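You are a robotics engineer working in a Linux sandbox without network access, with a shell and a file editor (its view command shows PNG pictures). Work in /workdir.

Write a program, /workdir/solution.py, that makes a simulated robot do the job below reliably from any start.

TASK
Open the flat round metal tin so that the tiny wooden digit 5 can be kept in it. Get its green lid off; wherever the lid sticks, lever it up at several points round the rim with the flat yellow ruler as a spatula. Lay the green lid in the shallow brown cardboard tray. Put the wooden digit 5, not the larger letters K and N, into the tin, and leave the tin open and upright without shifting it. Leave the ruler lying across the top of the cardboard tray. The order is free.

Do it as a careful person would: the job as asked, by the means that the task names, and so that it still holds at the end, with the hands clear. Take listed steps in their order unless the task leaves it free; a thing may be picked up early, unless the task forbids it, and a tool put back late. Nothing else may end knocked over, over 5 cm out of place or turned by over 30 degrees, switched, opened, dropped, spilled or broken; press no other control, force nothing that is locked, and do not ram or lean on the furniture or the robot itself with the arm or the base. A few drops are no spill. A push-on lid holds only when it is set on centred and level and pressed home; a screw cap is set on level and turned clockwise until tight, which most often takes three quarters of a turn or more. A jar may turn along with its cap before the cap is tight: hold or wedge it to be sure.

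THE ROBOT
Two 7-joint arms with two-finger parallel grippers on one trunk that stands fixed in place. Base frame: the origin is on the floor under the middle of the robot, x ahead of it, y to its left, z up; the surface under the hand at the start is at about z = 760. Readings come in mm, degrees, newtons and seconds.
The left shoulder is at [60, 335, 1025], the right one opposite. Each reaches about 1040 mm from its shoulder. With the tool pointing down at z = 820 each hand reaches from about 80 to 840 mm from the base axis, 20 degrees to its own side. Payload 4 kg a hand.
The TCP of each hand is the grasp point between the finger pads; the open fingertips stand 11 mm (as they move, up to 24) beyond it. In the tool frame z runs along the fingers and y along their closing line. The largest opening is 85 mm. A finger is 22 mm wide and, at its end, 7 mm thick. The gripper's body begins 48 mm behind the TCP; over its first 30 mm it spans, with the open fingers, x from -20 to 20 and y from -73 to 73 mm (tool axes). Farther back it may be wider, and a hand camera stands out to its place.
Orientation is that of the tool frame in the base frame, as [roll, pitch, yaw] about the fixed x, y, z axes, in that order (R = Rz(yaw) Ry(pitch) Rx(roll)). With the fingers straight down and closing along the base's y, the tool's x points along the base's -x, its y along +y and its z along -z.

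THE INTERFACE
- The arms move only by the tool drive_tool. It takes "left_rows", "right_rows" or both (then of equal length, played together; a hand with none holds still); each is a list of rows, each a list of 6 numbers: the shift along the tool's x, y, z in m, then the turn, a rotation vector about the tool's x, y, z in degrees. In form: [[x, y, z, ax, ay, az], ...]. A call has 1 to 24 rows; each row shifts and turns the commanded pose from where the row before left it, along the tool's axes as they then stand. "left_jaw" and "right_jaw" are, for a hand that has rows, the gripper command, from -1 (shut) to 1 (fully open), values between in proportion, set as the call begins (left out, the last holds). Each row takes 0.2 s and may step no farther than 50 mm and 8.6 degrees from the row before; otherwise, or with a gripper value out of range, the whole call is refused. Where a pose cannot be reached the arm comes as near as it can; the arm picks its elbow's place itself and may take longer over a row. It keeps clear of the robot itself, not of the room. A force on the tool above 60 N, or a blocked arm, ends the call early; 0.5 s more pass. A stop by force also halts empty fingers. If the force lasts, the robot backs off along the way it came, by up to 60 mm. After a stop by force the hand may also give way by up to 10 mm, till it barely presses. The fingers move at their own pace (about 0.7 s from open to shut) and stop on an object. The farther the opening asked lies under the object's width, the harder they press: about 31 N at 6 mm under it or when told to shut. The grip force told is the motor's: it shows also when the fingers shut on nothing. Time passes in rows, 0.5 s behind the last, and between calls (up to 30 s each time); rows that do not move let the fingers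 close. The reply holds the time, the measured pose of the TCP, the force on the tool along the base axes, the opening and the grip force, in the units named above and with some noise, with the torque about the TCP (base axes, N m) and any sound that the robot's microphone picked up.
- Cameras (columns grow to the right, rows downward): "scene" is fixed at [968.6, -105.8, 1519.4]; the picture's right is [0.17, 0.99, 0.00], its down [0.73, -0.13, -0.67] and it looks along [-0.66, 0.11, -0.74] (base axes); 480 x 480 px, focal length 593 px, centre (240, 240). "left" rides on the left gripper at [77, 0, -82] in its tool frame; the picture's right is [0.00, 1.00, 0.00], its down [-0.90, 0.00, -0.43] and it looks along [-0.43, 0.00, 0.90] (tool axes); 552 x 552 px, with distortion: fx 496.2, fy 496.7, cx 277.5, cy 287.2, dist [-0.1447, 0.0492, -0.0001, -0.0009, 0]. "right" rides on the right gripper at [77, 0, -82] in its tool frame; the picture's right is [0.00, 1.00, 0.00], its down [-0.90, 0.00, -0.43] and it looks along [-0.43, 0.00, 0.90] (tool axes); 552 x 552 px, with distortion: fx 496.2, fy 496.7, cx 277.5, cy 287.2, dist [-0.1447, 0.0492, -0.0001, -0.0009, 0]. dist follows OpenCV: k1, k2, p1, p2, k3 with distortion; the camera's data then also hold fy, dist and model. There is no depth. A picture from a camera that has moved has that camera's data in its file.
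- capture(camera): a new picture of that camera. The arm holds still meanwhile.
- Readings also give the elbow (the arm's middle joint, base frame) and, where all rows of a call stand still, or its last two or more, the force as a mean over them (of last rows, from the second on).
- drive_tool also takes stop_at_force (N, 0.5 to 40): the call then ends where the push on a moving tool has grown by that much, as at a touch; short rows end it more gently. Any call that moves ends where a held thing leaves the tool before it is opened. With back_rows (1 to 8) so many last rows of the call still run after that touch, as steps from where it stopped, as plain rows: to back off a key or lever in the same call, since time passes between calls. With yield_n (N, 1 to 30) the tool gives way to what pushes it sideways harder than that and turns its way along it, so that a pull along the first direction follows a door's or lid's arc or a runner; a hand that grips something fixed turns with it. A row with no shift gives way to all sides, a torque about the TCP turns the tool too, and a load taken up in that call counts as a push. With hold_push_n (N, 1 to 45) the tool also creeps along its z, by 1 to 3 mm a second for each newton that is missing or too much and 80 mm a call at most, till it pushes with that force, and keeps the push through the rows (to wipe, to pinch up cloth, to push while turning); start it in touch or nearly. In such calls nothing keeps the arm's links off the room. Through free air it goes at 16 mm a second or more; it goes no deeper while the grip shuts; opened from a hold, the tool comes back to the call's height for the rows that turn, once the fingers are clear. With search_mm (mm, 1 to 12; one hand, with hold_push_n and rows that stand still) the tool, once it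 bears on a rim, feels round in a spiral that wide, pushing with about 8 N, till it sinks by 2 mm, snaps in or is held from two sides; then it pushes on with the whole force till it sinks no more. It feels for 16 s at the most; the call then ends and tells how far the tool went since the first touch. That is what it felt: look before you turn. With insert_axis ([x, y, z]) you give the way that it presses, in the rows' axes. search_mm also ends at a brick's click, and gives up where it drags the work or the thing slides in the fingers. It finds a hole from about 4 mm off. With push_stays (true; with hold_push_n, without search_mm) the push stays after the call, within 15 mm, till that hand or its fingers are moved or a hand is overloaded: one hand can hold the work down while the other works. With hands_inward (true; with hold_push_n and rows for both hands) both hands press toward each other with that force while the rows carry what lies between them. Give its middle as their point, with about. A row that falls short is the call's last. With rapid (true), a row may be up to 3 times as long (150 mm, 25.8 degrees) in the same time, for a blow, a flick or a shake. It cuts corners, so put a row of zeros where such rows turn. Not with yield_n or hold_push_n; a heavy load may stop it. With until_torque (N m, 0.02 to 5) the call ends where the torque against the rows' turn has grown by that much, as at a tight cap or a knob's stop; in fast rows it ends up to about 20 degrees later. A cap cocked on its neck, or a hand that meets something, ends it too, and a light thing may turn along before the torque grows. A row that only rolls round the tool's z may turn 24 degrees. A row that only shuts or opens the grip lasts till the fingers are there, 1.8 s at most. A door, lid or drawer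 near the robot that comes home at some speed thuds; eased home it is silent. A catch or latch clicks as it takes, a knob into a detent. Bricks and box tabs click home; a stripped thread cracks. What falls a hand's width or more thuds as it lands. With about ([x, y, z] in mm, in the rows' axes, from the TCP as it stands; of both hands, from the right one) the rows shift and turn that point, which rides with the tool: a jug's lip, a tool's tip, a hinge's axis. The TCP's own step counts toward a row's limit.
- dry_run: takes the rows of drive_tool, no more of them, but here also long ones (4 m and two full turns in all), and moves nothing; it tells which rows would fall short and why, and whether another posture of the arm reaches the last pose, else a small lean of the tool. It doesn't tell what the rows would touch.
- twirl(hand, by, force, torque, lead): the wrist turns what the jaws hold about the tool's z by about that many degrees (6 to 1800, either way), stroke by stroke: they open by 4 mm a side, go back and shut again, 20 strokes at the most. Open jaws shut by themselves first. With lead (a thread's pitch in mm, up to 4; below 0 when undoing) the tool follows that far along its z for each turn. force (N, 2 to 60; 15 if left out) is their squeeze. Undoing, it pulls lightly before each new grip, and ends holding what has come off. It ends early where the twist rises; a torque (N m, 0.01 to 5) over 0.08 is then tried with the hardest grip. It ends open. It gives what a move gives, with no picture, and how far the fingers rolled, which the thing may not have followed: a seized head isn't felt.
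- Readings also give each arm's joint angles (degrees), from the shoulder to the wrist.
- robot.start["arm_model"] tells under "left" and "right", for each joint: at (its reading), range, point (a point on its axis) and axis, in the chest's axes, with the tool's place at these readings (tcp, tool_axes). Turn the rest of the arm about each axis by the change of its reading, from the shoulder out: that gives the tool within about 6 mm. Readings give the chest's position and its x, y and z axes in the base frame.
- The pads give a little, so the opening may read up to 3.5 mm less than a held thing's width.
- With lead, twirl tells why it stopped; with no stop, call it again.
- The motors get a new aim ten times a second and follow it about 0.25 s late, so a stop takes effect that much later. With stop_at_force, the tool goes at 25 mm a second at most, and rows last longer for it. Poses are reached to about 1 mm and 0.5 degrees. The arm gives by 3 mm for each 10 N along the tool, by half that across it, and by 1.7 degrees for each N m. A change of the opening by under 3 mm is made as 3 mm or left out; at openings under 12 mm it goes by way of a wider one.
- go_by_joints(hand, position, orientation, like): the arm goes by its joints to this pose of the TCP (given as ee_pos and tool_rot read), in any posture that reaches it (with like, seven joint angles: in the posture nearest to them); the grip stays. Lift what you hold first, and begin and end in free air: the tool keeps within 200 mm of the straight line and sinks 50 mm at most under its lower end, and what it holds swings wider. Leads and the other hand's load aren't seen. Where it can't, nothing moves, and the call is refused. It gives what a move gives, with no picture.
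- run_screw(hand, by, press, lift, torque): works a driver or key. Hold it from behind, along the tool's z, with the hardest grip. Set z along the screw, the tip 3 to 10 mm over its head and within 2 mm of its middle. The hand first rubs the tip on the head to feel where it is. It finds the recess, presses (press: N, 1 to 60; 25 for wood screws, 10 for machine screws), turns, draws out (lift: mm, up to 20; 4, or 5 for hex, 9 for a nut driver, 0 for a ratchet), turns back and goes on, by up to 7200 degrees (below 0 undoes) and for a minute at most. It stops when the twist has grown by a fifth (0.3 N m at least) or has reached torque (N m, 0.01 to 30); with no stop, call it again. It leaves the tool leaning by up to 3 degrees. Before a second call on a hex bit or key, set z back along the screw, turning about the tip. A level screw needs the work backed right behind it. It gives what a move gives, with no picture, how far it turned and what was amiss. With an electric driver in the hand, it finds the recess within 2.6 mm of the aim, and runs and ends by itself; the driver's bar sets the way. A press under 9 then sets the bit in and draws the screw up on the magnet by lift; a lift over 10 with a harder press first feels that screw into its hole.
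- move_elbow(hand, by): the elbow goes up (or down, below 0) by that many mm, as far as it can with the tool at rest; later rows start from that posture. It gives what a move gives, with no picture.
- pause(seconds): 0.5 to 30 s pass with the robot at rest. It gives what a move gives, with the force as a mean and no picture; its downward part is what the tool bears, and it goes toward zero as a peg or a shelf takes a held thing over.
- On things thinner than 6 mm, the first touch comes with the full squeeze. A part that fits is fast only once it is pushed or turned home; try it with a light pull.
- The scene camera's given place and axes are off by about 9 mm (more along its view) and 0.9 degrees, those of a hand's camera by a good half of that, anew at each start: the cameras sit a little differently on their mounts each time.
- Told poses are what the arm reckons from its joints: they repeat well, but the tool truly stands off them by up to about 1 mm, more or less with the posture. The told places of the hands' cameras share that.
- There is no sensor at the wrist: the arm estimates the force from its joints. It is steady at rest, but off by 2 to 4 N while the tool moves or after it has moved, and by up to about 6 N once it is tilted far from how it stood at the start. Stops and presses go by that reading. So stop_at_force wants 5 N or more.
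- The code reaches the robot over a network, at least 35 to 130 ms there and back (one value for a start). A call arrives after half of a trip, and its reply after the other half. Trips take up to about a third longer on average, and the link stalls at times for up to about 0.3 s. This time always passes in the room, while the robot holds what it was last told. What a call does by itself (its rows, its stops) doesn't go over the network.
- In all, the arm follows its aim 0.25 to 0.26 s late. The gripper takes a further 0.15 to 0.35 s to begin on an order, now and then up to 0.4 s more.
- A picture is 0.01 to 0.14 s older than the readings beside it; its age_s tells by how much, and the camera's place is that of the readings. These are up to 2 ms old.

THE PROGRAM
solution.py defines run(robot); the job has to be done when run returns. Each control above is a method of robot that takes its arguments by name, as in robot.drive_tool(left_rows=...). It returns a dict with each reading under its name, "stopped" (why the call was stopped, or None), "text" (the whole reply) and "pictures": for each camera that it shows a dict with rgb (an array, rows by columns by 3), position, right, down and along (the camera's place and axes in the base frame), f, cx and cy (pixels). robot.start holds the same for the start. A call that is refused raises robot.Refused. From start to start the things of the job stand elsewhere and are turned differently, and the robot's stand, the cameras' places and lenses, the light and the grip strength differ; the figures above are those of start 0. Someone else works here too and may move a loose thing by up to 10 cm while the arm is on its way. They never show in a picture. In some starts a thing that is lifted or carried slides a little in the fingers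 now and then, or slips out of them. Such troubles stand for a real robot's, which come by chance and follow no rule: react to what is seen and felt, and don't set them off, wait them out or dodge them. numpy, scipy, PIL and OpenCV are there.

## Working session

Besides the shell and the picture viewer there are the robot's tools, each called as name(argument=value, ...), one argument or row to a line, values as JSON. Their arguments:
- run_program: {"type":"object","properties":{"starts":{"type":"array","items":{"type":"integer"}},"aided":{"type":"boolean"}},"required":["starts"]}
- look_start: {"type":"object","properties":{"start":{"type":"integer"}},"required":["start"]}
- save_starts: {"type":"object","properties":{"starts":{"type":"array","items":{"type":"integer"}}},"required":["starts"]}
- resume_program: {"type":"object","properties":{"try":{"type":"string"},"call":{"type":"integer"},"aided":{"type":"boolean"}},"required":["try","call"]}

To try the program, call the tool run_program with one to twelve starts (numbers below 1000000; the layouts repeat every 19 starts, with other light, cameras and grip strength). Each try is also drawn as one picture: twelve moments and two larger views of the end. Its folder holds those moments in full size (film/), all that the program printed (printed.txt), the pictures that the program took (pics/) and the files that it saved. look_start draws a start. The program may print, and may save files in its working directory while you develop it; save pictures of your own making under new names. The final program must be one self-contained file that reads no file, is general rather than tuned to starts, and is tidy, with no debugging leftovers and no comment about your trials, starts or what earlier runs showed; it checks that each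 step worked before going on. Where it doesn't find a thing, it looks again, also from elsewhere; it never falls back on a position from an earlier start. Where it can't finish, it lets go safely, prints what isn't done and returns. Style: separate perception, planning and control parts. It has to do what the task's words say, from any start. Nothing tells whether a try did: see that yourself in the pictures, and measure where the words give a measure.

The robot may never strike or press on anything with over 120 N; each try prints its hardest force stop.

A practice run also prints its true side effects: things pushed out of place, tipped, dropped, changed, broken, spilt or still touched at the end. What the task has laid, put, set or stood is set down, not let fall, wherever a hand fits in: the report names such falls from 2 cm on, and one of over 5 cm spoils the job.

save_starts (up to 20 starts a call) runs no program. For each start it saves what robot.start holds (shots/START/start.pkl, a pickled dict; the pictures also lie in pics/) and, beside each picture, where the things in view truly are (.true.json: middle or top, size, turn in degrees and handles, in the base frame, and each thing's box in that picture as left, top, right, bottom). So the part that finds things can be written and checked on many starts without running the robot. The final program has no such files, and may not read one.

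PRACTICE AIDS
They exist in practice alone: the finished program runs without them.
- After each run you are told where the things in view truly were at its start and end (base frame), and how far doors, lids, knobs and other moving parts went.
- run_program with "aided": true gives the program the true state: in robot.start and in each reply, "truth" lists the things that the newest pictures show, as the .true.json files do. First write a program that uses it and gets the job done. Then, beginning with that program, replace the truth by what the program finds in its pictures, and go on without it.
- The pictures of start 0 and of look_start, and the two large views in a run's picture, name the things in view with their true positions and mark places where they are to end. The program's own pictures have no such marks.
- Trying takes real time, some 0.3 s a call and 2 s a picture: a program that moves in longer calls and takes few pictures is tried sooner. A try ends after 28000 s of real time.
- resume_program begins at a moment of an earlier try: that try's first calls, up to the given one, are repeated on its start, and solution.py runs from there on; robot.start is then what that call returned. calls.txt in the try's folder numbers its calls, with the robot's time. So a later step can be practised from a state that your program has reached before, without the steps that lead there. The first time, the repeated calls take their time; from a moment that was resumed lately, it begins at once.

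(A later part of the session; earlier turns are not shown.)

```bash
cd /workdir; cat dev/e5.py; cat dev/feat.py; cat dev/mont.py
```

```text
import pickle
def run(robot):
    b=Bot(robot); L=Arm(b,'left'); Rr=Arm(b,'right'); data=[]
    def cap(A,tag):
        rep=b.note(robot.capture(camera=A.h))
        data.append(dict(tag=tag,hand=A.h,pic=rep['pictures'][A.h],pose=b.pose(A.h),width=b.last[A.h+'_width'],truth={t['name']:t for t in rep['truth']},known=dict(b.truth)))
    log=open('log.txt','w')
    def tell(*ns): print('      ',data[-1]['tag'],b.last[data[-1]['hand']+'_ee_pos'],[(n[:10],b.truth[n]['centre'],b.truth[n]['yaw'],b.truth[n]['tilt']) for n in ns],file=log,flush=True)
    def dirv(a): return np.array([math.cos(math.radians(a)),math.sin(math.radians(a)),0])
    def settle(A,p,R=None):
        for i in range(2):
            e=np.array(p)-b.pose(A.h)[0]
            if np.abs(e).max()<0.4: break
            A.go(A.cmd[0]+e,hold=1)
    for A in (L,Rr): data.append(dict(tag='start',hand=A.h,pic=robot.start['pictures'][A.h],pose=b.pose(A.h),width=85,truth=dict(b.truth),known=dict(b.truth)))
    Rr.go([480,-180,1030],down(0,35)); L.go([480,180,1030],down(0,35)); cap(L,'survey'); cap(Rr,'survey')
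    Rr.go([500,-180,1050],down(0,10)); L.go([500,180,1050],down(0,10)); cap(L,'survey'); cap(Rr,'survey')
    c=np.array(b.truth['tin lid']['centre'])
    def calib(A,sg):
        for yaw,h,dx,dy in ((0,170,-20,50),(0,60,-15,0),(90,170,50,-60),(90,70,-30,0),(180,150,-60,40),(180,60,5,-10)):
            R=down(sg*yaw); p=c*[1,1,0]+[0,0,780+h]+R@[dx,dy,0]
            A.go(p,R); cap(A,'calib')
    L.go([470,450,980],down(0)); calib(Rr,-1); Rr.go([450,-150,980],down(-90)); cap(Rr,'tray'); Rr.go([470,-480,960],down(-90))
    L.go([480,200,960]); calib(L,1)
    r=b.truth['ruler']; psi0=min([r['yaw']%180,r['yaw']%180+180],key=lambda a:abs(np.linalg.norm((r['centre']-dirv(a)*111-[60,335,0])[:2])-480)+(1000 if a>290 else 0))
    for z in (900,840,810,795):
        r=b.truth['ruler']; psi=(r['yaw']-psi0+90)%180+psi0-90
        g=np.array(r['centre'])-dirv(psi)*(156-45)
        L.go([g[0],g[1],max(z,L.cmd[0][2])],down(psi),jaw=46); L.go([g[0],g[1],z]); cap(L,'ruler'); tell('ruler')
    r=b.truth['ruler']; psi=(r['yaw']-psi0+90)%180+psi0-90
    g=np.array(r['centre'])-dirv(psi)*(156-45)
    L.go([g[0],g[1],795],down(psi)); p=[g[0],g[1],760+tip(34)+0.3]
    L.go(p,step=8); settle(L,p); cap(L,'rulerdown')
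    L.jaw(26); cap(L,'rulergrip')
    tipT=np.array([45,0,b.pose('left')[0][2]-763])
    L.go(L.cmd[0]+[0,0,25],step=8); cap(L,'held'); tell('ruler')
    def at(az,rad,z,tilt):
        R=down(az,-tilt)
        return c*[1,1,0]+rad*dirv(az)+[0,0,z]-R@tipT,R
    for az in (200,150,100):
        L.go(*at(az,50,790,8),ang=5);  cap(L,'near')
        L.go(*at(az,38,767,8),step=10); settle(L,*at(az,38,767,8));  cap(L,'low'); tell('ruler')
        L.go(L.cmd[0]-8*dirv(az),step=3);  cap(L,'in'); tell('tin lid')
        d=L.cmd[0]-at(az,30,767,8)[0]
        p,R=at(az,30,774,5); L.go(p+d,R,step=1.5);  cap(L,'up'); b.cap('scene');tell('ruler','tin lid','needle tin')
        p,R=at(az,30,767,8); L.go(p+d,R,step=1.5)
        L.go(*at(az,50,767,8),step=5);  cap(L,'out'); tell('tin lid','needle tin'); c=np.array(b.truth['tin lid']['centre'])
    L.go(*at(100,60,790,8)); L.go(*at(130,240,775,0)); cap(L,'held')
    t=b.truth['box lid']; tc=np.array(t['centre']); lng=dirv(t['yaw'])
    psi=t['yaw']%180-180
    Rr.go([c[0],c[1],900],down(psi),jaw=80)
    for z in (860,820):
        Rr.go([c[0],c[1],z]); cap(Rr,'lid'); c=np.array(b.truth['tin lid']['centre'])
    p=[c[0],c[1],772+tip(66)]; Rr.go(p,step=10); settle(Rr,p); cap(Rr,'liddown'); Rr.jaw(58); cap(Rr,'lidgrip')
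    Rr.go(Rr.cmd[0]+[0,0,10],step=3); cap(Rr,'lidup10'); Rr.go(Rr.cmd[0]+[0,0,14],step=5); cap(Rr,'lidup24'); tell('tin lid','needle tin')
    g=tc+30*lng
    Rr.go([g[0],g[1],Rr.cmd[0][2]]); cap(Rr,'lidovertray'); tell('tin lid','box lid')
    t=b.truth['box lid']; tc=np.array(t['centre']); lng=dirv(t['yaw']); g=tc+30*lng; Rr.go([g[0],g[1],Rr.cmd[0][2]])
    Rr.go([g[0],g[1],764+tip(66)-2],step=2,stop_at_force=6,hold=0); print('setlid',Rr.cmd[0])
    Rr.jaw(74); Rr.go(Rr.cmd[0]+[0,0,80]); cap(Rr,'lidintray'); Rr.go([tc[0],tc[1],960]); cap(Rr,'tray'); tell('tin lid','box lid')
    Rr.go([470,-480,960],down(-90))
    t=b.truth['box lid']; tc=np.array(t['centre'])
    psi=min([(t['yaw']+90)%180,(t['yaw']+90)%180+180],key=lambda a:np.linalg.norm((tc-dirv(a)*111-[60,335,0])[:2]))
    g=tc-dirv(psi)*111
    L.go([*L.cmd[0][:2],798+tipT[2]]); L.go([g[0],g[1],798+tipT[2]],down(psi),ang=5); cap(L,'rulerovertray'); tell('ruler','box lid')
    L.go([g[0],g[1],788.5+tipT[2]],step=3); tell('ruler')
    L.jaw(46); L.go(L.cmd[0]+[0,0,60]); L.go([450,150,980],down(180)); cap(L,'tin'); 
    Rr.go([tc[0],tc[1],960]); cap(Rr,'rulerontray'); tell('ruler','box lid'); Rr.go([470,-480,960],down(-90))
    for z in (900,840,810,795):
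        d=b.truth['wooden digit five']; psi=(d['yaw']+90-100)%180+100; g=d['centre']
        L.go([g[0],g[1],max(z,L.cmd[0][2])],down(psi),jaw=24); L.go([g[0],g[1],z]); cap(L,'digit'); tell('wooden digit five')
    g=b.truth['wooden digit five']['centre']; p=[g[0],g[1],760+24.4+0.3]
    L.go(p,step=8); settle(L,p); cap(L,'digitdown'); L.jaw(4)
    L.go(L.cmd[0]+[0,0,24],step=5); cap(L,'digitheld')
    c=np.array(b.truth['needle tin']['centre'])
    p=[c[0],c[1],L.cmd[0][2]]; L.go(p); settle(L,p); cap(L,'digitovertin'); tell('wooden digit five','needle tin')
    L.go(L.cmd[0]-[0,0,26],step=2,stop_at_force=6,hold=0); print('set5',b.pose('left')[0])
    L.jaw(18); L.go(L.cmd[0]+[0,0,20],step=5); cap(L,'left20'); L.go(L.cmd[0]+[0,0,50]); L.jaw(60); cap(L,'digitintin'); tell('wooden digit five','needle tin')
    L.go(L.cmd[0]+[0,0,30],down(200)); cap(L,'digitintin')
    L.go(L.cmd[0]+[0,100,150])
    b.tell=None
    pickle.dump(data,open('data.pkl','wb'))
import pickle,cv2,numpy as np
rows=[]
pick={0:[2,'calib7','ruler1','digit1'],6:[3,'calib8','ruler1','digit0'],12:[3,'calib9','rulerdown0','digit3'],16:[2,'tray0','low2','digit2']}
for s,sel in pick.items():
    D=pickle.load(open(f'/workdir/runs/009_start{s}/data.pkl','rb'))
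    cnt={}; idx={}
    for i,d in enumerate(D):
        k=cnt.get(d['tag'],0); cnt[d['tag']]=k+1; idx[d['tag']+str(k)]=i
    a=[];b=[]
    for k in sel:
        im=D[k if isinstance(k,int) else idx[k]]['pic']['rgb']
        f=cv2.GaussianBlur(im.astype(np.float32),(0,0),0.8); R,G,B=f[...,0],f[...,1],f[...,2]
        hue=(G-B+0.3*8)/(np.maximum(R-B,0)+8)
        h=cv2.applyColorMap(np.clip(hue*220,0,255).astype(np.uint8),cv2.COLORMAP_TURBO)
        a.append(cv2.resize(im[:,:,::-1],(230,230),interpolation=cv2.INTER_AREA)); a.append(cv2.resize(h,(230,230),interpolation=cv2.INTER_AREA))
    rows.append(np.hstack(a))
cv2.imwrite('/workdir/dev/m.png',np.vstack(rows))
import sys
from PIL import Image
def mont(files,out,cols=3,size=552):
    n=len(files); rows=(n+cols-1)//cols
    im=Image.new('RGB',(size*min(cols,n),size*rows))
    for i,f in enumerate(files):
        a=Image.open(f).convert('RGB')
        if a.size!=(size,size): a=a.resize((size,size),Image.LANCZOS)
        im.paste(a,(size*(i%cols),size*(i//cols)))
    im.save(out)
if __name__=='__main__':
    mont(sys.argv[3:],'/workdir/dev/m.png',int(sys.argv[1]),int(sys.argv[2]))
```

```bash
cd /workdir; ls start0/pics shots/0 shots/0/pics; cat shots/0/pics/000_left.json; python3 - <<'E'
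import json,glob
for f in sorted(glob.glob('/workdir/shots/0/pics/*true.json')):
    print(f)
    t=json.load(open(f))
    print(json.dumps(t)[:2500])
    break
E
cat dev/tab.py; python3 dev/mont.py 3 480 start0/pics/000_scene.png start0/pics/000_left.png start0/pics/000_right.png
```

```text
shots/0:
pics
start.pkl

shots/0/pics:
000_left.json
000_left.png
000_left.true.json
000_right.json
000_right.png
000_right.true.json
000_scene.json
000_scene.png
000_scene.true.json

start0/pics:
000_left.json
000_left.png
000_right.json
000_right.png
000_scene.json
000_scene.png
{"position": [435.2, 182.1, 1105.9], "right": [-0.0014, 1.0, -0.0007], "down": [0.9017, 0.0015, 0.4322], "along": [0.4322, 0.0001, -0.9017], "f": 496.2, "cx": 277.5, "cy": 287.2, "fy": 496.7, "dist": [-0.1447, 0.0492, -0.0001, -0.0009, 0], "model": "radial", "age_s": 0.133}/workdir/shots/0/pics/000_left.true.json
{"time_s": 0.0, "things": [{"name": "tin lid", "centre": [520.0, 50.0, 775.0], "size": [66.0, 66.0, 10.0], "yaw": 90.0, "tilt": 0, "foot_top_z": [771.0, 780.0], "box": [24, 134, 123, 233]}, {"name": "carton lid", "top": [409.0, -164.0, 764.0], "size": [238.0, 128.0], "yaw": -130.0}, {"name": "wooden digit five", "centre": [576.0, -22.0, 761.0], "size": [14.0, 18.0, 3.0], "yaw": -101.0, "tilt": 0, "foot_top_z": [760.0, 763.0], "box": [-9, 243, 11, 269]}, {"name": "needle tin", "centre": [520.0, 50.0, 768.0], "size": [58.0, 58.0, 15.0], "yaw": 90.0, "tilt": 0, "foot_top_z": [760.0, 775.0], "box": [95, 142, 122, 178]}, {"name": "ruler", "centre": [387.0, 291.0, 761.0], "size": [312.0, 34.0, 3.0], "yaw": -150.0, "tilt": 0, "foot_top_z": [760.0, 763.0], "box": [429, -8, 554, 194]}, {"name": "box lid", "centre": [409.0, -164.0, 772.0], "size": [244.0, 134.0, 25.0], "yaw": -130.0, "tilt": 0, "foot_top_z":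 [760.0, 785.0]}, {"name": "plain panel", "centre": [648.0, -147.0, 761.0], "size": [100.0, 74.0, 3.0], "yaw": 85.0, "tilt": 0, "foot_top_z": [760.0, 763.0]}, {"name": "wooden letter n", "centre": [630.0, -245.0, 761.0], "size": [26.0, 35.0, 3.0], "yaw": 65.0, "tilt": 0, "foot_top_z": [760.0, 763.0]}, {"name": "slotted base", "centre": [620.0, 140.0, 763.0], "size": [100.0, 50.0, 6.0], "yaw": 94.0, "tilt": 0, "foot_top_z": [760.0, 765.0], "box": [146, 272, 284, 342]}, {"name": "wooden letter k", "centre": [650.0, -280.0, 761.0], "size": [24.0, 35.0, 3.0], "yaw": 110.0, "tilt": 0, "foot_top_z": [760.0, 763.0]}, {"name": "engraved panel", "centre": [658.0, -23.0, 761.0], "size": [100.0, 74.0, 3.0], "yaw": 96.0, "tilt": 0, "foot_top_z": [760.0, 763.0], "box": [-22, 303, 92, 391]}, {"name": "napkin holder", "centre": [665.0, 375.0, 797.0], "size": [100.0, 50.0, 75.0], "yaw": 93.0, "tilt": 0, "foot_top_z": [760.0, 834.0], "box": [440, 322, 576, 434]}, {"name": "napkin holder", "centre": [742.0, 373.0, 797.0], "size": [100.0, 50.0, 75.0], "yaw": 89.0, "tilt": 0, "foot_top_z": [760.0, 835.0], "box": [422, 401, 483, 508]}, {"name": "varnish bottle", "centre": [857.0, 270.0, 820.0], "size": [46.0, 46.0, 121.0], "yaw": 152.0, "tilt": 0, "foot_top_z": [760.0, 881.0], "box": [337, 497, 402, 586]}, {"name": "scorched panel", "centre": [849.0, -116.0, 761.0], "size": [100.0, 74.0, 3.0], "yaw": 102.0, "tilt": 0, "foot_top_z": [760.0, 763.0]}, {"name": "sanding block", "centre": [850.0, -270.0, 775.0], "size": [110.0, 62.0, 30.0], "yaw": 170.0, "tilt": 0, "foot_top_z": [760.0, 7
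import json,pickle,glob,sys
for s in range(19):
    th={}
    for c in ['scene','left','right']:
        for t in json.load(open(f'shots/{s}/pics/000_{c}.true.json'))['things']:
            th.setdefault(t['name'],t)
    st=pickle.load(open(f'shots/{s}/start.pkl','rb'))
    print(s, st['left_ee_pos'],st['right_ee_pos'],st['left_tool_rot'],st['right_tool_rot'], st['pictures']['scene']['position'], st['chest position'])
    for n in ['tin lid','needle tin','ruler','box lid','wooden digit five','wooden letter k','wooden letter n']:
        t=th.get(n)
        if t: print('   ',n,t['centre'],t['size'],t['yaw'],t['foot_top_z'])
    print('    others',[(n,t.get('centre')[:2]) for n,t in th.items() if n not in ['tin lid','needle tin','ruler','box lid','wooden digit five','wooden letter k','wooden letter n','carton lid']])
```

View /workdir/dev/m.png

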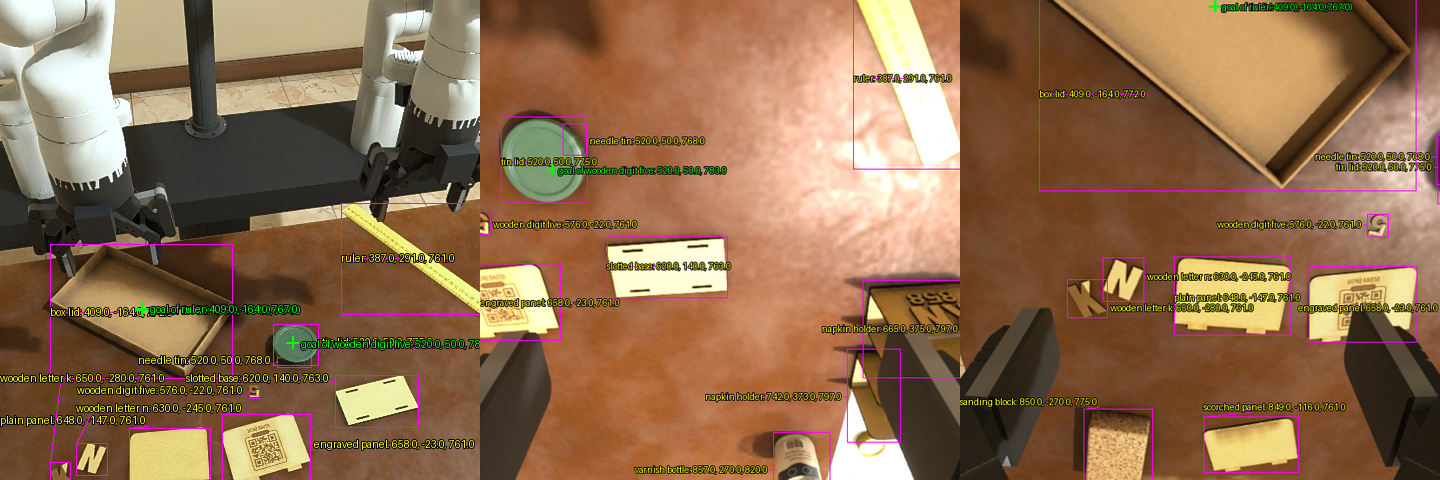

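```bash
cd /workdir; cat > dev/ds.py <<'E'
import pickle,cv2,numpy as np
SETS={'8':'008_start0','0':'009_start0','6':'009_start6','12':'009_start12','16':'009_start16'}
def load(k):
    D=pickle.load(open(f'/workdir/runs/{SETS.get(k,k)}/data.pkl','rb')); cnt={}
    for d in D:
        n=cnt.get(d['tag'],0); cnt[d['tag']]=n+1; d['id']=d['tag']+str(n)
    return D
def grid(ims,cols,size=None,out='/workdir/dev/m.png'):
    ims=[np.ascontiguousarray(i if i.ndim==3 else np.dstack([i]*3)).astype(np.uint8) for i in ims]
    if size: ims=[cv2.resize(i,(size,int(size*i.shape[0]/i.shape[1])),interpolation=cv2.INTER_AREA if i.shape[1]>size else cv2.INTER_CUBIC) for i in ims]
    H=max(i.shape[0] for i in ims); W=max(i.shape[1] for i in ims)
    rows=(len(ims)+cols-1)//cols; o=np.zeros((rows*H,cols*W,3),np.uint8)
    for k,i in enumerate(ims): o[k//cols*H:k//cols*H+i.shape[0],k%cols*W:k%cols*W+i.shape[1]]=i
    cv2.imwrite(out,o[:,:,::-1])
E
python3 - <<'E'
import sys; sys.path.insert(0,'dev')
from ds import *
from scipy.spatial.transform import Rotation as Rot
ims=[]
for k in ['0','6','12','16']:
    D=load(k)
    ims+=[d['pic']['rgb'] for d in D if d['tag']=='survey']
    for h in ('left','right'):
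        e=[];a=[]
        for d in D:
            if d['hand']!=h: continue
            p,R=d['pose']; pic=d['pic']
            e.append(np.array(pic['position'])-p-R@[76.9,0,-81.3]); a.append(R.T@np.array(pic['along']))
        e=np.array(e); print(k,h,e.mean(0).round(2),e.std(0).round(2),np.abs(e-e.mean(0)).max(0).round(2),np.degrees(np.std(a,0)).round(3))
grid(ims,4,380)
E
```

```text
0 left [ 0.28 -0.64 -0.04] [0.15 0.16 0.17] [0.38 0.4  0.36] [0.04  0.047 0.02 ]
0 right [-0.16  0.32  0.  ] [0.19 0.17 0.21] [0.36 0.46 0.6 ] [0.053 0.04  0.025]
6 left [ 1.01  0.24 -0.15] [0.2  0.15 0.15] [0.67 0.36 0.39] [0.095 0.071 0.045]
6 right [-0.53 -0.   -0.19] [0.15 0.27 0.17] [0.41 0.6  0.39] [0.05  0.077 0.024]
12 left [-0.03  0.84 -0.09] [0.18 0.21 0.19] [0.44 0.52 0.54] [0.047 0.044 0.022]
12 right [-0.   -0.43 -0.12] [0.21 0.2  0.17] [0.5  0.39 0.35] [0.029 0.035 0.014]
16 left [-0.89  0.13 -0.14] [0.16 0.16 0.17] [0.31 0.49 0.36] [0.03  0.034 0.014]
16 right [ 0.46 -0.1  -0.07] [0.16 0.2  0.14] [0.44 0.4  0.3 ] [0.035 0.041 0.017]
```

View /workdir/dev/m.png

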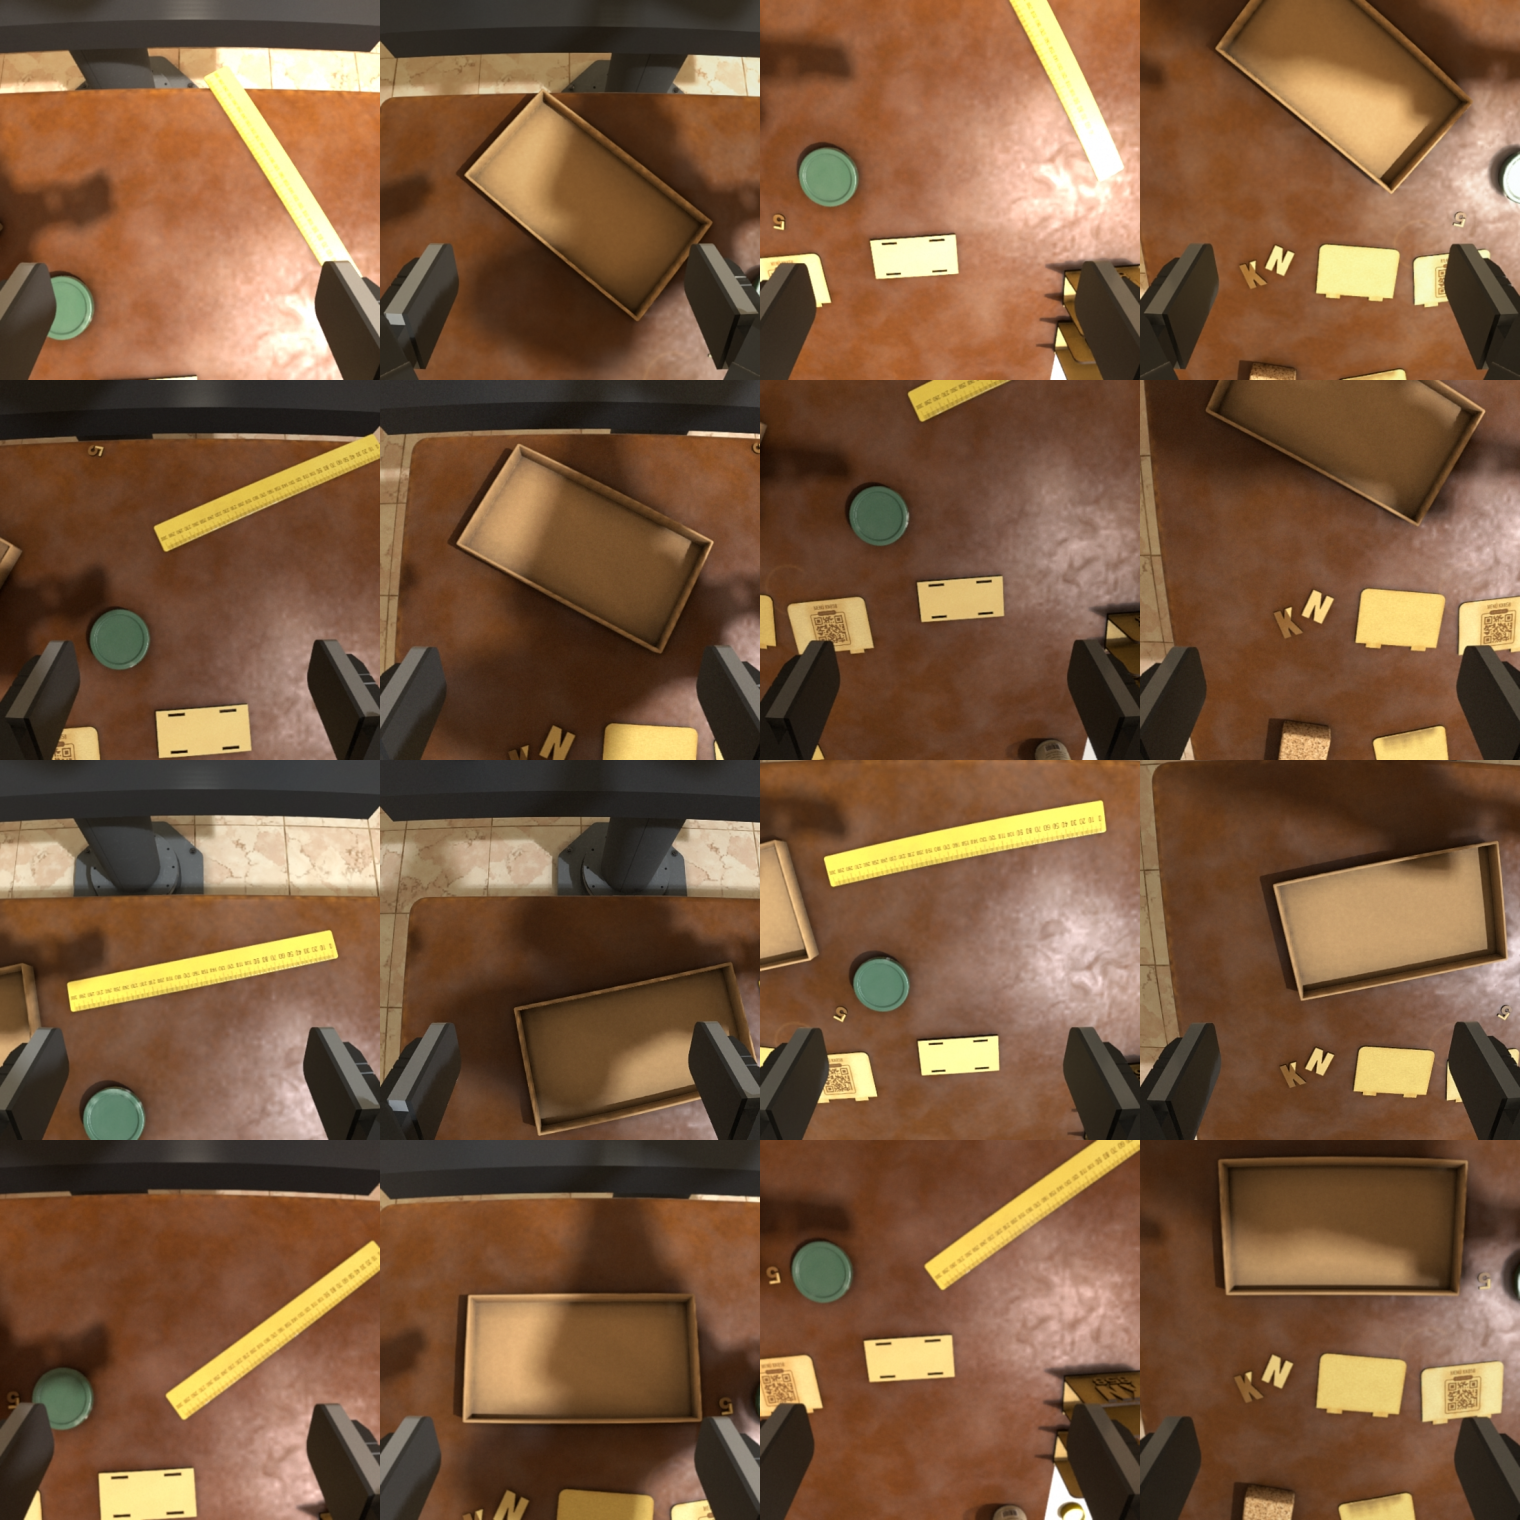

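```bash
cd /workdir; python3 - <<'E'
import sys; sys.path.insert(0,'dev')
from ds import *
ims=[]
D=load('6'); ims+=[d['pic']['rgb'] for d in D if d['tag']=='calib'][6:]
ims+=[d['pic']['rgb'] for d in D if d['id'] in('ruler0','ruler1','ruler3','rulergrip0','near0','low0')]
ims+=[d['pic']['rgb'] for d in D if d['id'] in('low1','low2','lid1','lidgrip0','lidup240','lidovertray0')]
ims+=[d['pic']['rgb'] for d in D if d['id'] in('lidintray0','rulerovertray0','tin0','rulerontray0','digit1','digit3')]
grid(ims,6,270)
E
```

```text
(no output)
```

View /workdir/dev/m.png

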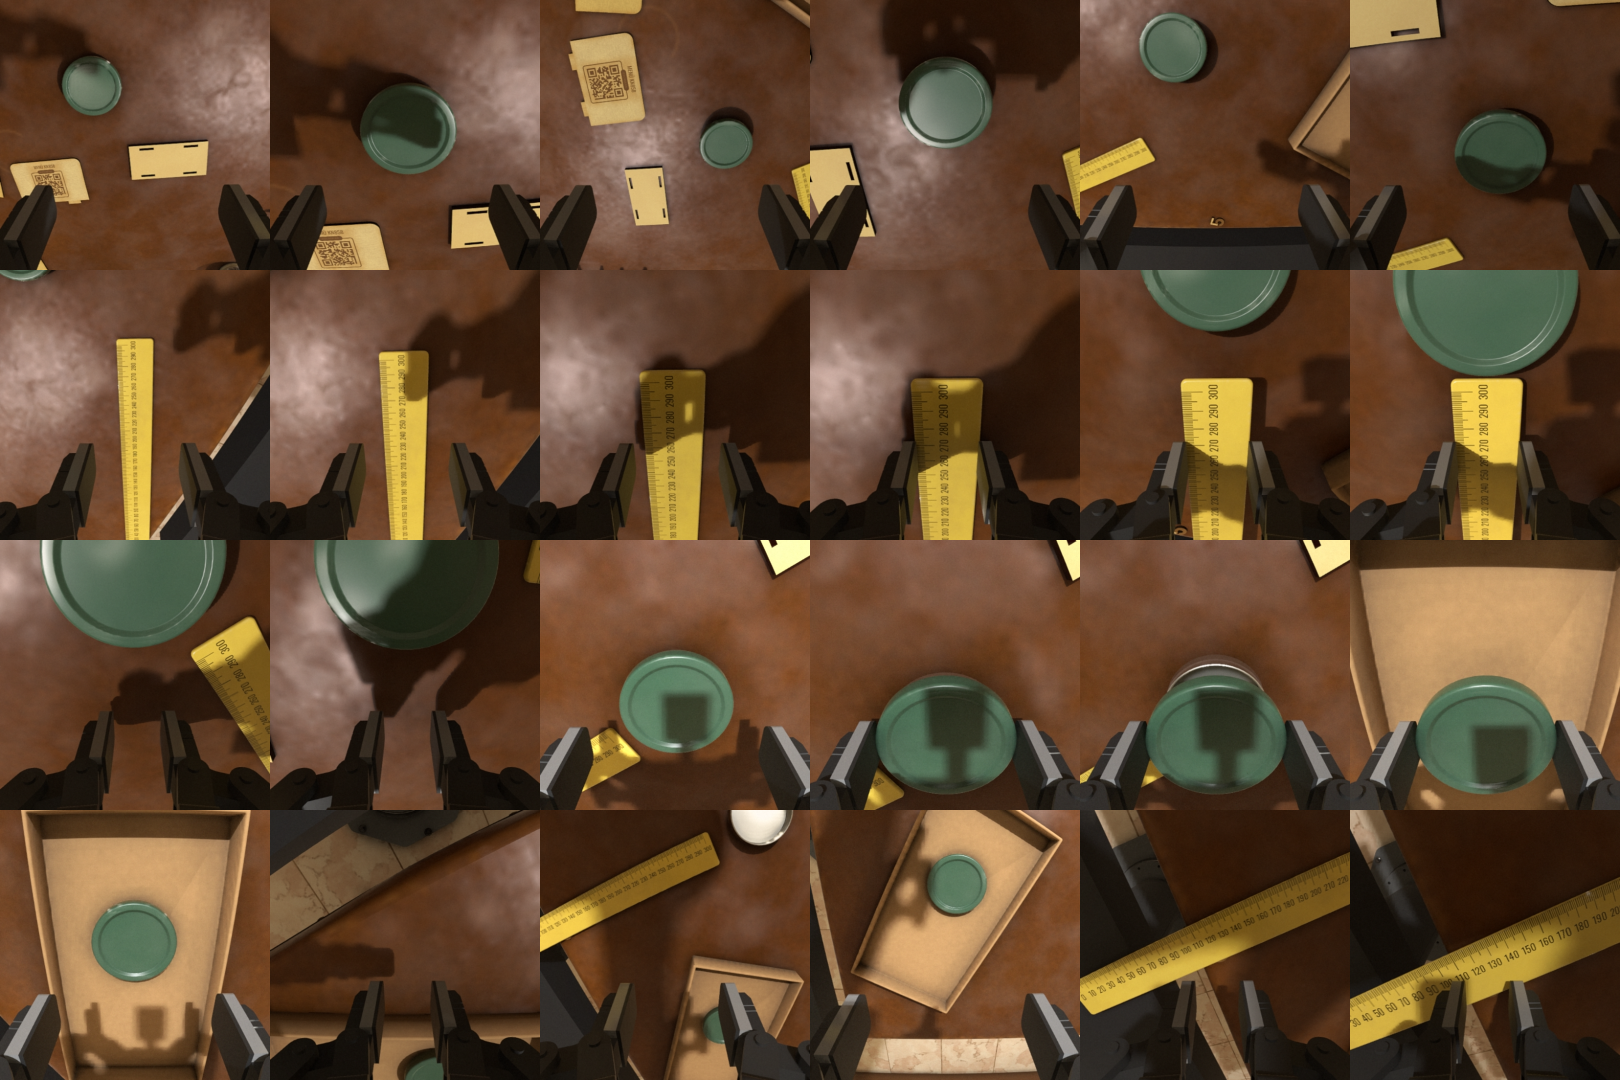

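```bash
cd /workdir; sed -n 1,16p runs/009_start6/log.txt | cut -c1-230; cut -c1-260 runs/009_start6/printed.txt | head; sed -n 30,60p runs/009_start6/calls.txt | cut -c1-200; ls runs/009_start6
```

```text
       ruler [335.6, 181.0, 901.0] [('ruler', [291.0, 282.0, 761.0], -66.0, 0)]
       ruler [335.5, 181.3, 840.8] [('ruler', [291.0, 282.0, 761.0], -66.0, 0)]
       ruler [335.5, 181.4, 811.0] [('ruler', [291.0, 282.0, 761.0], -66.0, 0)]
       ruler [335.3, 180.6, 795.9] [('ruler', [291.0, 282.0, 761.0], -66.0, 0)]
       held [336.5, 180.3, 808.7] [('ruler', [290.0, 282.0, 786.0], -66.0, 0)]
       low [395.7, 73.0, 794.6] [('ruler', [288.0, 33.0, 788.0], 20.0, 8)]
       in [402.7, 75.7, 793.9] [('tin lid', [470.0, 100.0, 775.0], 90.0, 0)]
       up [402.1, 75.2, 799.6] [('ruler', [295.0, 35.0, 787.0], 20.0, 5), ('tin lid', [470.0, 100.0, 777.0], 90.0, 5), ('needle tin', [470.0, 100.0, 768.0], 90.0, 0)]
       out [383.9, 68.6, 794.8] [('tin lid', [470.0, 100.0, 775.0], 90.0, 0), ('needle tin', [470.0, 100.0, 768.0], 90.0, 0)]
       low [401.2, 140.0, 794.1] [('ruler', [266.0, 64.0, 764.0], 6.0, 2)]
       in [408.1, 135.5, 794.1] [('tin lid', [470.0, 100.0, 775.0], 90.0, 0)]
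       up [406.7, 136.7, 799.5] [('ruler', [266.0, 64.0, 764.0], 6.0, 2), ('tin lid', [470.0, 100.0, 775.0], 90.0, 0), ('needle tin', [470.0, 100.0, 768.0], 90.0, 0)]
       out [390.6, 146.2, 794.6] [('tin lid', [470.0, 100.0, 775.0], 90.0, 0), ('needle tin', [470.0, 100.0, 768.0], 90.0, 0)]
       low [456.9, 178.3, 794.1] [('ruler', [266.0, 64.0, 764.0], 6.0, 2)]
       in [457.6, 170.2, 794.1] [('tin lid', [470.0, 100.0, 775.0], 90.0, 0)]
       up [457.3, 172.7, 799.5] [('ruler', [266.0, 64.0, 764.0], 6.0, 2), ('tin lid', [470.0, 100.0, 775.0], 90.0, 0), ('needle tin', [470.0, 100.0, 768.0], 90.0, 0)]
setlid [ 380.2 -137.8  782.5]
        t=147 err=[ -85.8 -122.4  -51.7] F=[-0.5, 0.2, -1.0] w=45.7 g=0.0 j=[8.7, 82.2, -119.5, 99.1, 76.5, 117.4, 175.2]  ['left hand out of reach, approached as far as the arm can: row 11 (row 11: joint 6, 7 at its end (1 is at the shoulder); short by 17.0 m
        t=174 err=[-102.9  -20.8    0.2] F=[0.4, -1.1, -1.0] w=4.0 g=0.0 j=[1.6, 99.6, -115.6, 113.4, 88.9, 117.3, 175.2]  ['left hand out of reach, approached as far as the arm can: row 4 (row 4: joint 6, 7 at its end (1 is at the shoulder); short by 26.0 mm 
        t=175 err=[-102.9  -20.8    0.3] F=[0.4, -1.1, -1.0] w=4.0 g=0.0 j=[1.6, 99.6, -115.6, 113.4, 88.9, 117.3, 175.2]  ['left hand out of reach, approached as far as the arm can: row 1 (row 1: joint 6, 7 at its end (1 is at the shoulder); short by 35.0 mm 
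        t=176 err=[-102.9  -20.8    0.3] F=[0.4, -1.2, -1.2] w=4.0 g=0.1 j=[1.6, 99.6, -115.6, 113.4, 88.9, 117.3, 175.2]  ['left hand out of reach, approached as far as the arm can: row 1 (row 1: joint 6, 7 at its end (1 is at the shoulder); short by 35.0 mm 
        t=178 err=[-0.6  2.  14.8] F=[0.7, -0.5, -0.9] w=4.0 g=0.2 j=[1.4, 101.0, -114.8, 113.8, 90.2, 117.3, 175.2]  ['left hand out of reach, approached as far as the arm can: row 7 (row 7: joint 6, 7 at its end (1 is at the shoulder); short by 3.0 mm and 0.
set5 [366.5  81.2 788.9]
        t=185 err=[ -0.5  -0.7 -28.5] F=[-0.3, 0.4, 0.0] w=60.5 g=0.1 j=[1.9, 91.2, -118.4, 110.2, 80.3, 117.2, 175.3]  ['left hand out of reach, approached as far as the arm can: row 1 (row 1: joint 6, 7 at its end (1 is at the shoulder); short by 3.0 mm and 
        t=186 err=[  -1.5  -72.7 -110. ] F=[0.6, -0.7, -0.9] w=60.5 g=0.1 j=[-1.8, 85.9, -121.2, 110.7, 73.7, 117.5, 175.4]  ['left hand out of reach, approached as far as the arm can: row 2 (row 2: joint 6, 7 at its end (1 is at the shoulder); short by 24.0 m
30 38.8 s drive_tool
31 38.9 s capture
32 40.5 s drive_tool
33 40.5 s capture
34 43.7 s drive_tool
35 43.8 s capture
36 45.4 s drive_tool
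37 45.5 s capture
38 48.0 s drive_tool
39 49.0 s drive_tool
40 49.1 s capture
41 50.1 s drive_tool
42 51.2 s drive_tool
43 51.3 s capture
44 52.3 s drive_tool
45 53.3 s drive_tool
46 53.4 s capture
47 54.3 s drive_tool
48 55.3 s drive_tool
49 55.4 s capture
50 56.5 s drive_tool
51 57.7 s drive_tool
52 58.6 s drive_tool
53 58.7 s capture
54 60.8 s drive_tool
55 60.9 s capture
56 62.5 s drive_tool
57 62.5 s capture
58 66.9 s drive_tool
59 67.0 s capture
60 68.4 s drive_tool
calls.txt
data.pkl
film
film.png
log.txt
pics
printed.txt
solution.py
```

```bash
cd /workdir; python3 - <<'E'
import sys; sys.path.insert(0,'dev')
from ds import *
for k in ['8','6']:
  D=load(k)
  for d in D:
    if d['tag'] in('rulerdown','rulergrip','held','near','low','in','up','out'):
        t=d['truth'].get('ruler') or {}
        print(k,d['id'],d['pose'][0],d['width'],t.get('centre'),t.get('yaw'),t.get('tilt'),t.get('foot_top_z'))
E
```

```text
8 rulerdown0 [483.1 346.6 783.2] 46.5 [387.0, 291.0, 761.0] -150.0 0 [760.0, 763.0]
8 rulergrip0 [483.  346.7 783.3] 34.0 [387.0, 291.0, 762.0] -150.0 0 [760.0, 763.0]
8 held0 [483.5 347.1 808.7] 34.0 [387.0, 292.0, 787.0] -150.0 0 [785.0, 788.0]
8 near0 [433.9  21.5 816.9] 34.0 [328.0, -17.0, 811.0] -160.0 8 [788.0, 834.0]
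8 low0 [445.8  23.1 793.9] 34.0 [340.0, -17.0, 788.0] -159.0 8 [765.0, 811.0]
8 in0 [452.   24.6 794. ] 34.0 [346.0, -14.0, 788.0] -160.0 8 [765.0, 811.0]
8 up0 [452.4  26.4 797.9] 34.0 [347.0, -13.0, 787.0] -159.0 6 [770.0, 804.0]
8 out0 [436.3  21.1 792.4] 34.0 [331.0, -19.0, 788.0] -159.0 9 [763.0, 813.0]
8 near1 [443.8  98.2 814.5] 34.0 [345.0, 153.0, 809.0] 151.0 8 [785.0, 833.0]
8 low1 [451.3  89.5 792.8] 34.0 [353.0, 145.0, 787.0] 151.0 8 [763.0, 811.0]
8 in1 [457.6  85.6 792.8] 34.0 [359.0, 141.0, 787.0] 151.0 8 [763.0, 811.0]
8 up1 [457.4  85.6 797.5] 34.0 [359.0, 141.0, 786.0] 151.0 5 [770.0, 803.0]
8 out1 [442.4  98.7 791.3] 34.0 [344.0, 154.0, 786.0] 151.0 8 [761.0, 810.0]
8 near2 [506.5 145.1 813.8] 34.0 [486.0, 256.0, 807.0] 100.0 7 [785.0, 829.0]
8 low2 [507.6 128.8 793.5] 34.0 [487.0, 240.0, 786.0] 100.0 7 [765.0, 808.0]
8 in2 [509.2 121.3 793.4] 34.0 [488.0, 233.0, 786.0] 100.0 7 [764.0, 808.0]
8 up2 [508.9 122.8 798. ] 34.0 [488.0, 234.0, 785.0] 100.0 5 [771.0, 799.0]
8 out2 [506.2 144.9 790.7] 34.0 [485.0, 256.0, 784.0] 100.0 8 [761.0, 807.0]
8 held1 [337.2 271.9 794. ] 34.0 [265.0, 356.0, 772.0] 130.0 1 [771.0, 774.0]
6 rulerdown0 [335.9 180.2 783.8] 46.4 [291.0, 282.0, 761.0] -66.0 0 [760.0, 763.0]
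6 rulergrip0 [336.2 180.5 784.1] 33.8 [290.0, 282.0, 762.0] -66.0 0 [760.0, 763.0]
6 held0 [336.5 180.3 808.7] 33.8 [290.0, 282.0, 786.0] -66.0 0 [784.0, 788.0]
6 near0 [384.1  68.9 817.7] 33.8 [277.0, 29.0, 811.0] 20.0 8 [788.0, 834.0]
6 low0 [395.7  73.  794.6] 33.8 [288.0, 33.0, 788.0] 20.0 8 [765.0, 811.0]
6 in0 [402.7  75.7 793.9] 33.8 [295.0, 36.0, 788.0] 20.0 8 [764.0, 811.0]
6 up0 [402.1  75.2 799.6] 33.8 [295.0, 35.0, 787.0] 20.0 5 [771.0, 803.0]
6 out0 [383.9  68.6 794.8] 33.8 [277.0, 29.0, 788.0] 20.0 8 [765.0, 811.0]
6 near1 [386.   99.5 804.5] 25.6 [266.0, 64.0, 764.0] 6.0 2 [760.0, 768.0]
6 low1 [401.2 140.  794.1] 25.6 [266.0, 64.0, 764.0] 6.0 2 [760.0, 768.0]
6 in1 [408.1 135.5 794.1] 25.6 [266.0, 64.0, 764.0] 6.0 2 [760.0, 768.0]
6 up1 [406.7 136.7 799.5] 25.6 [266.0, 64.0, 764.0] 6.0 2 [760.0, 768.0]
6 out1 [390.6 146.2 794.6] 25.6 [266.0, 64.0, 764.0] 6.0 2 [760.0, 768.0]
6 near2 [453.7 190.4 816.6] 25.6 [266.0, 64.0, 764.0] 6.0 2 [760.0, 768.0]
6 low2 [456.9 178.3 794.1] 25.6 [266.0, 64.0, 764.0] 6.0 2 [760.0, 768.0]
6 in2 [457.6 170.2 794.1] 25.6 [266.0, 64.0, 764.0] 6.0 2 [760.0, 768.0]
6 up2 [457.3 172.7 799.5] 25.6 [266.0, 64.0, 764.0] 6.0 2 [760.0, 768.0]
6 out2 [454.3 190.7 794.3] 25.6 [266.0, 64.0, 764.0] 6.0 2 [760.0, 768.0]
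6 held1 [286.8 318.8 796.7] 25.6 [266.0, 64.0, 764.0] 6.0 2 [760.0, 768.0]
```

```bash
cd /workdir; python3 - <<'E'
import sys; sys.path.insert(0,'dev')
from ds import *
# table tint and brightness per picture
for k in ['0','6','12','16']:
    D=load(k)
    for h in ('left','right'):
        o=[]
        for d in D:
            if d['hand']!=h or d['tag'] not in('start','survey','calib','lid','ruler','digit'): continue
            f=cv2.GaussianBlur(d['pic']['rgb'].astype(np.float32),(0,0),1.0); R,G,B=f[...,0],f[...,1],f[...,2]
            t=(G-B+2.4)/(np.maximum(R-B,0)+8); m=(R-B>25)&(R<250)&(t<0.5)
            o.append('%.2f/%d'%(np.median(t[m]),np.median(f.mean(2))))
        print(k,h,' '.join(o))
ims=[]
for k in ['0','6','12','16']:
    D=load(k)
    for d in D:
        if d['id'] in('digit1','digit3','digitdown0','digitovertin0','digitintin0','lidup240'): ims.append(d['pic']['rgb'])
grid(ims,6,270)
E
```

```text
0 left 0.37/122 0.38/121 0.37/115 0.37/117 0.37/113 0.36/132 0.36/130 0.38/113 0.37/111 0.38/121 0.38/122 0.38/125 0.38/117 0.38/94 0.38/91 0.38/90 0.38/95
0 right 0.40/77 0.40/65 0.40/88 0.39/113 0.39/99 0.40/102 0.40/100 0.39/97 0.39/102 0.40/96 0.39/88
6 left 0.36/69 0.37/68 0.36/66 0.36/67 0.36/62 0.35/70 0.35/64 0.37/58 0.37/49 0.35/73 0.36/71 0.36/67 0.35/59 0.38/39 0.38/30 0.38/29 0.38/26
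6 right 0.39/74 0.39/63 0.39/76 0.36/97 0.36/87 0.38/88 0.38/86 0.38/88 0.37/91 0.38/82 0.38/86
12 left 0.37/90 0.38/92 0.38/97 0.37/89 0.37/85 0.36/104 0.36/86 0.39/80 0.39/82 0.37/88 0.38/78 0.38/70 0.38/71 0.38/76 0.38/76 0.38/78 0.38/78
12 right 0.39/67 0.41/58 0.39/71 0.36/88 0.36/79 0.39/78 0.38/69 0.38/82 0.38/77 0.38/79 0.38/75
16 left 0.34/76 0.36/78 0.35/82 0.35/78 0.35/77 0.34/91 0.34/82 0.37/72 0.36/70 0.35/84 0.35/79 0.35/74 0.34/77 0.37/71 0.36/64 0.36/65 0.36/75
16 right 0.39/70 0.40/71 0.39/70 0.37/96 0.36/82 0.38/78 0.38/83 0.38/81 0.37/75 0.38/79 0.38/79
```

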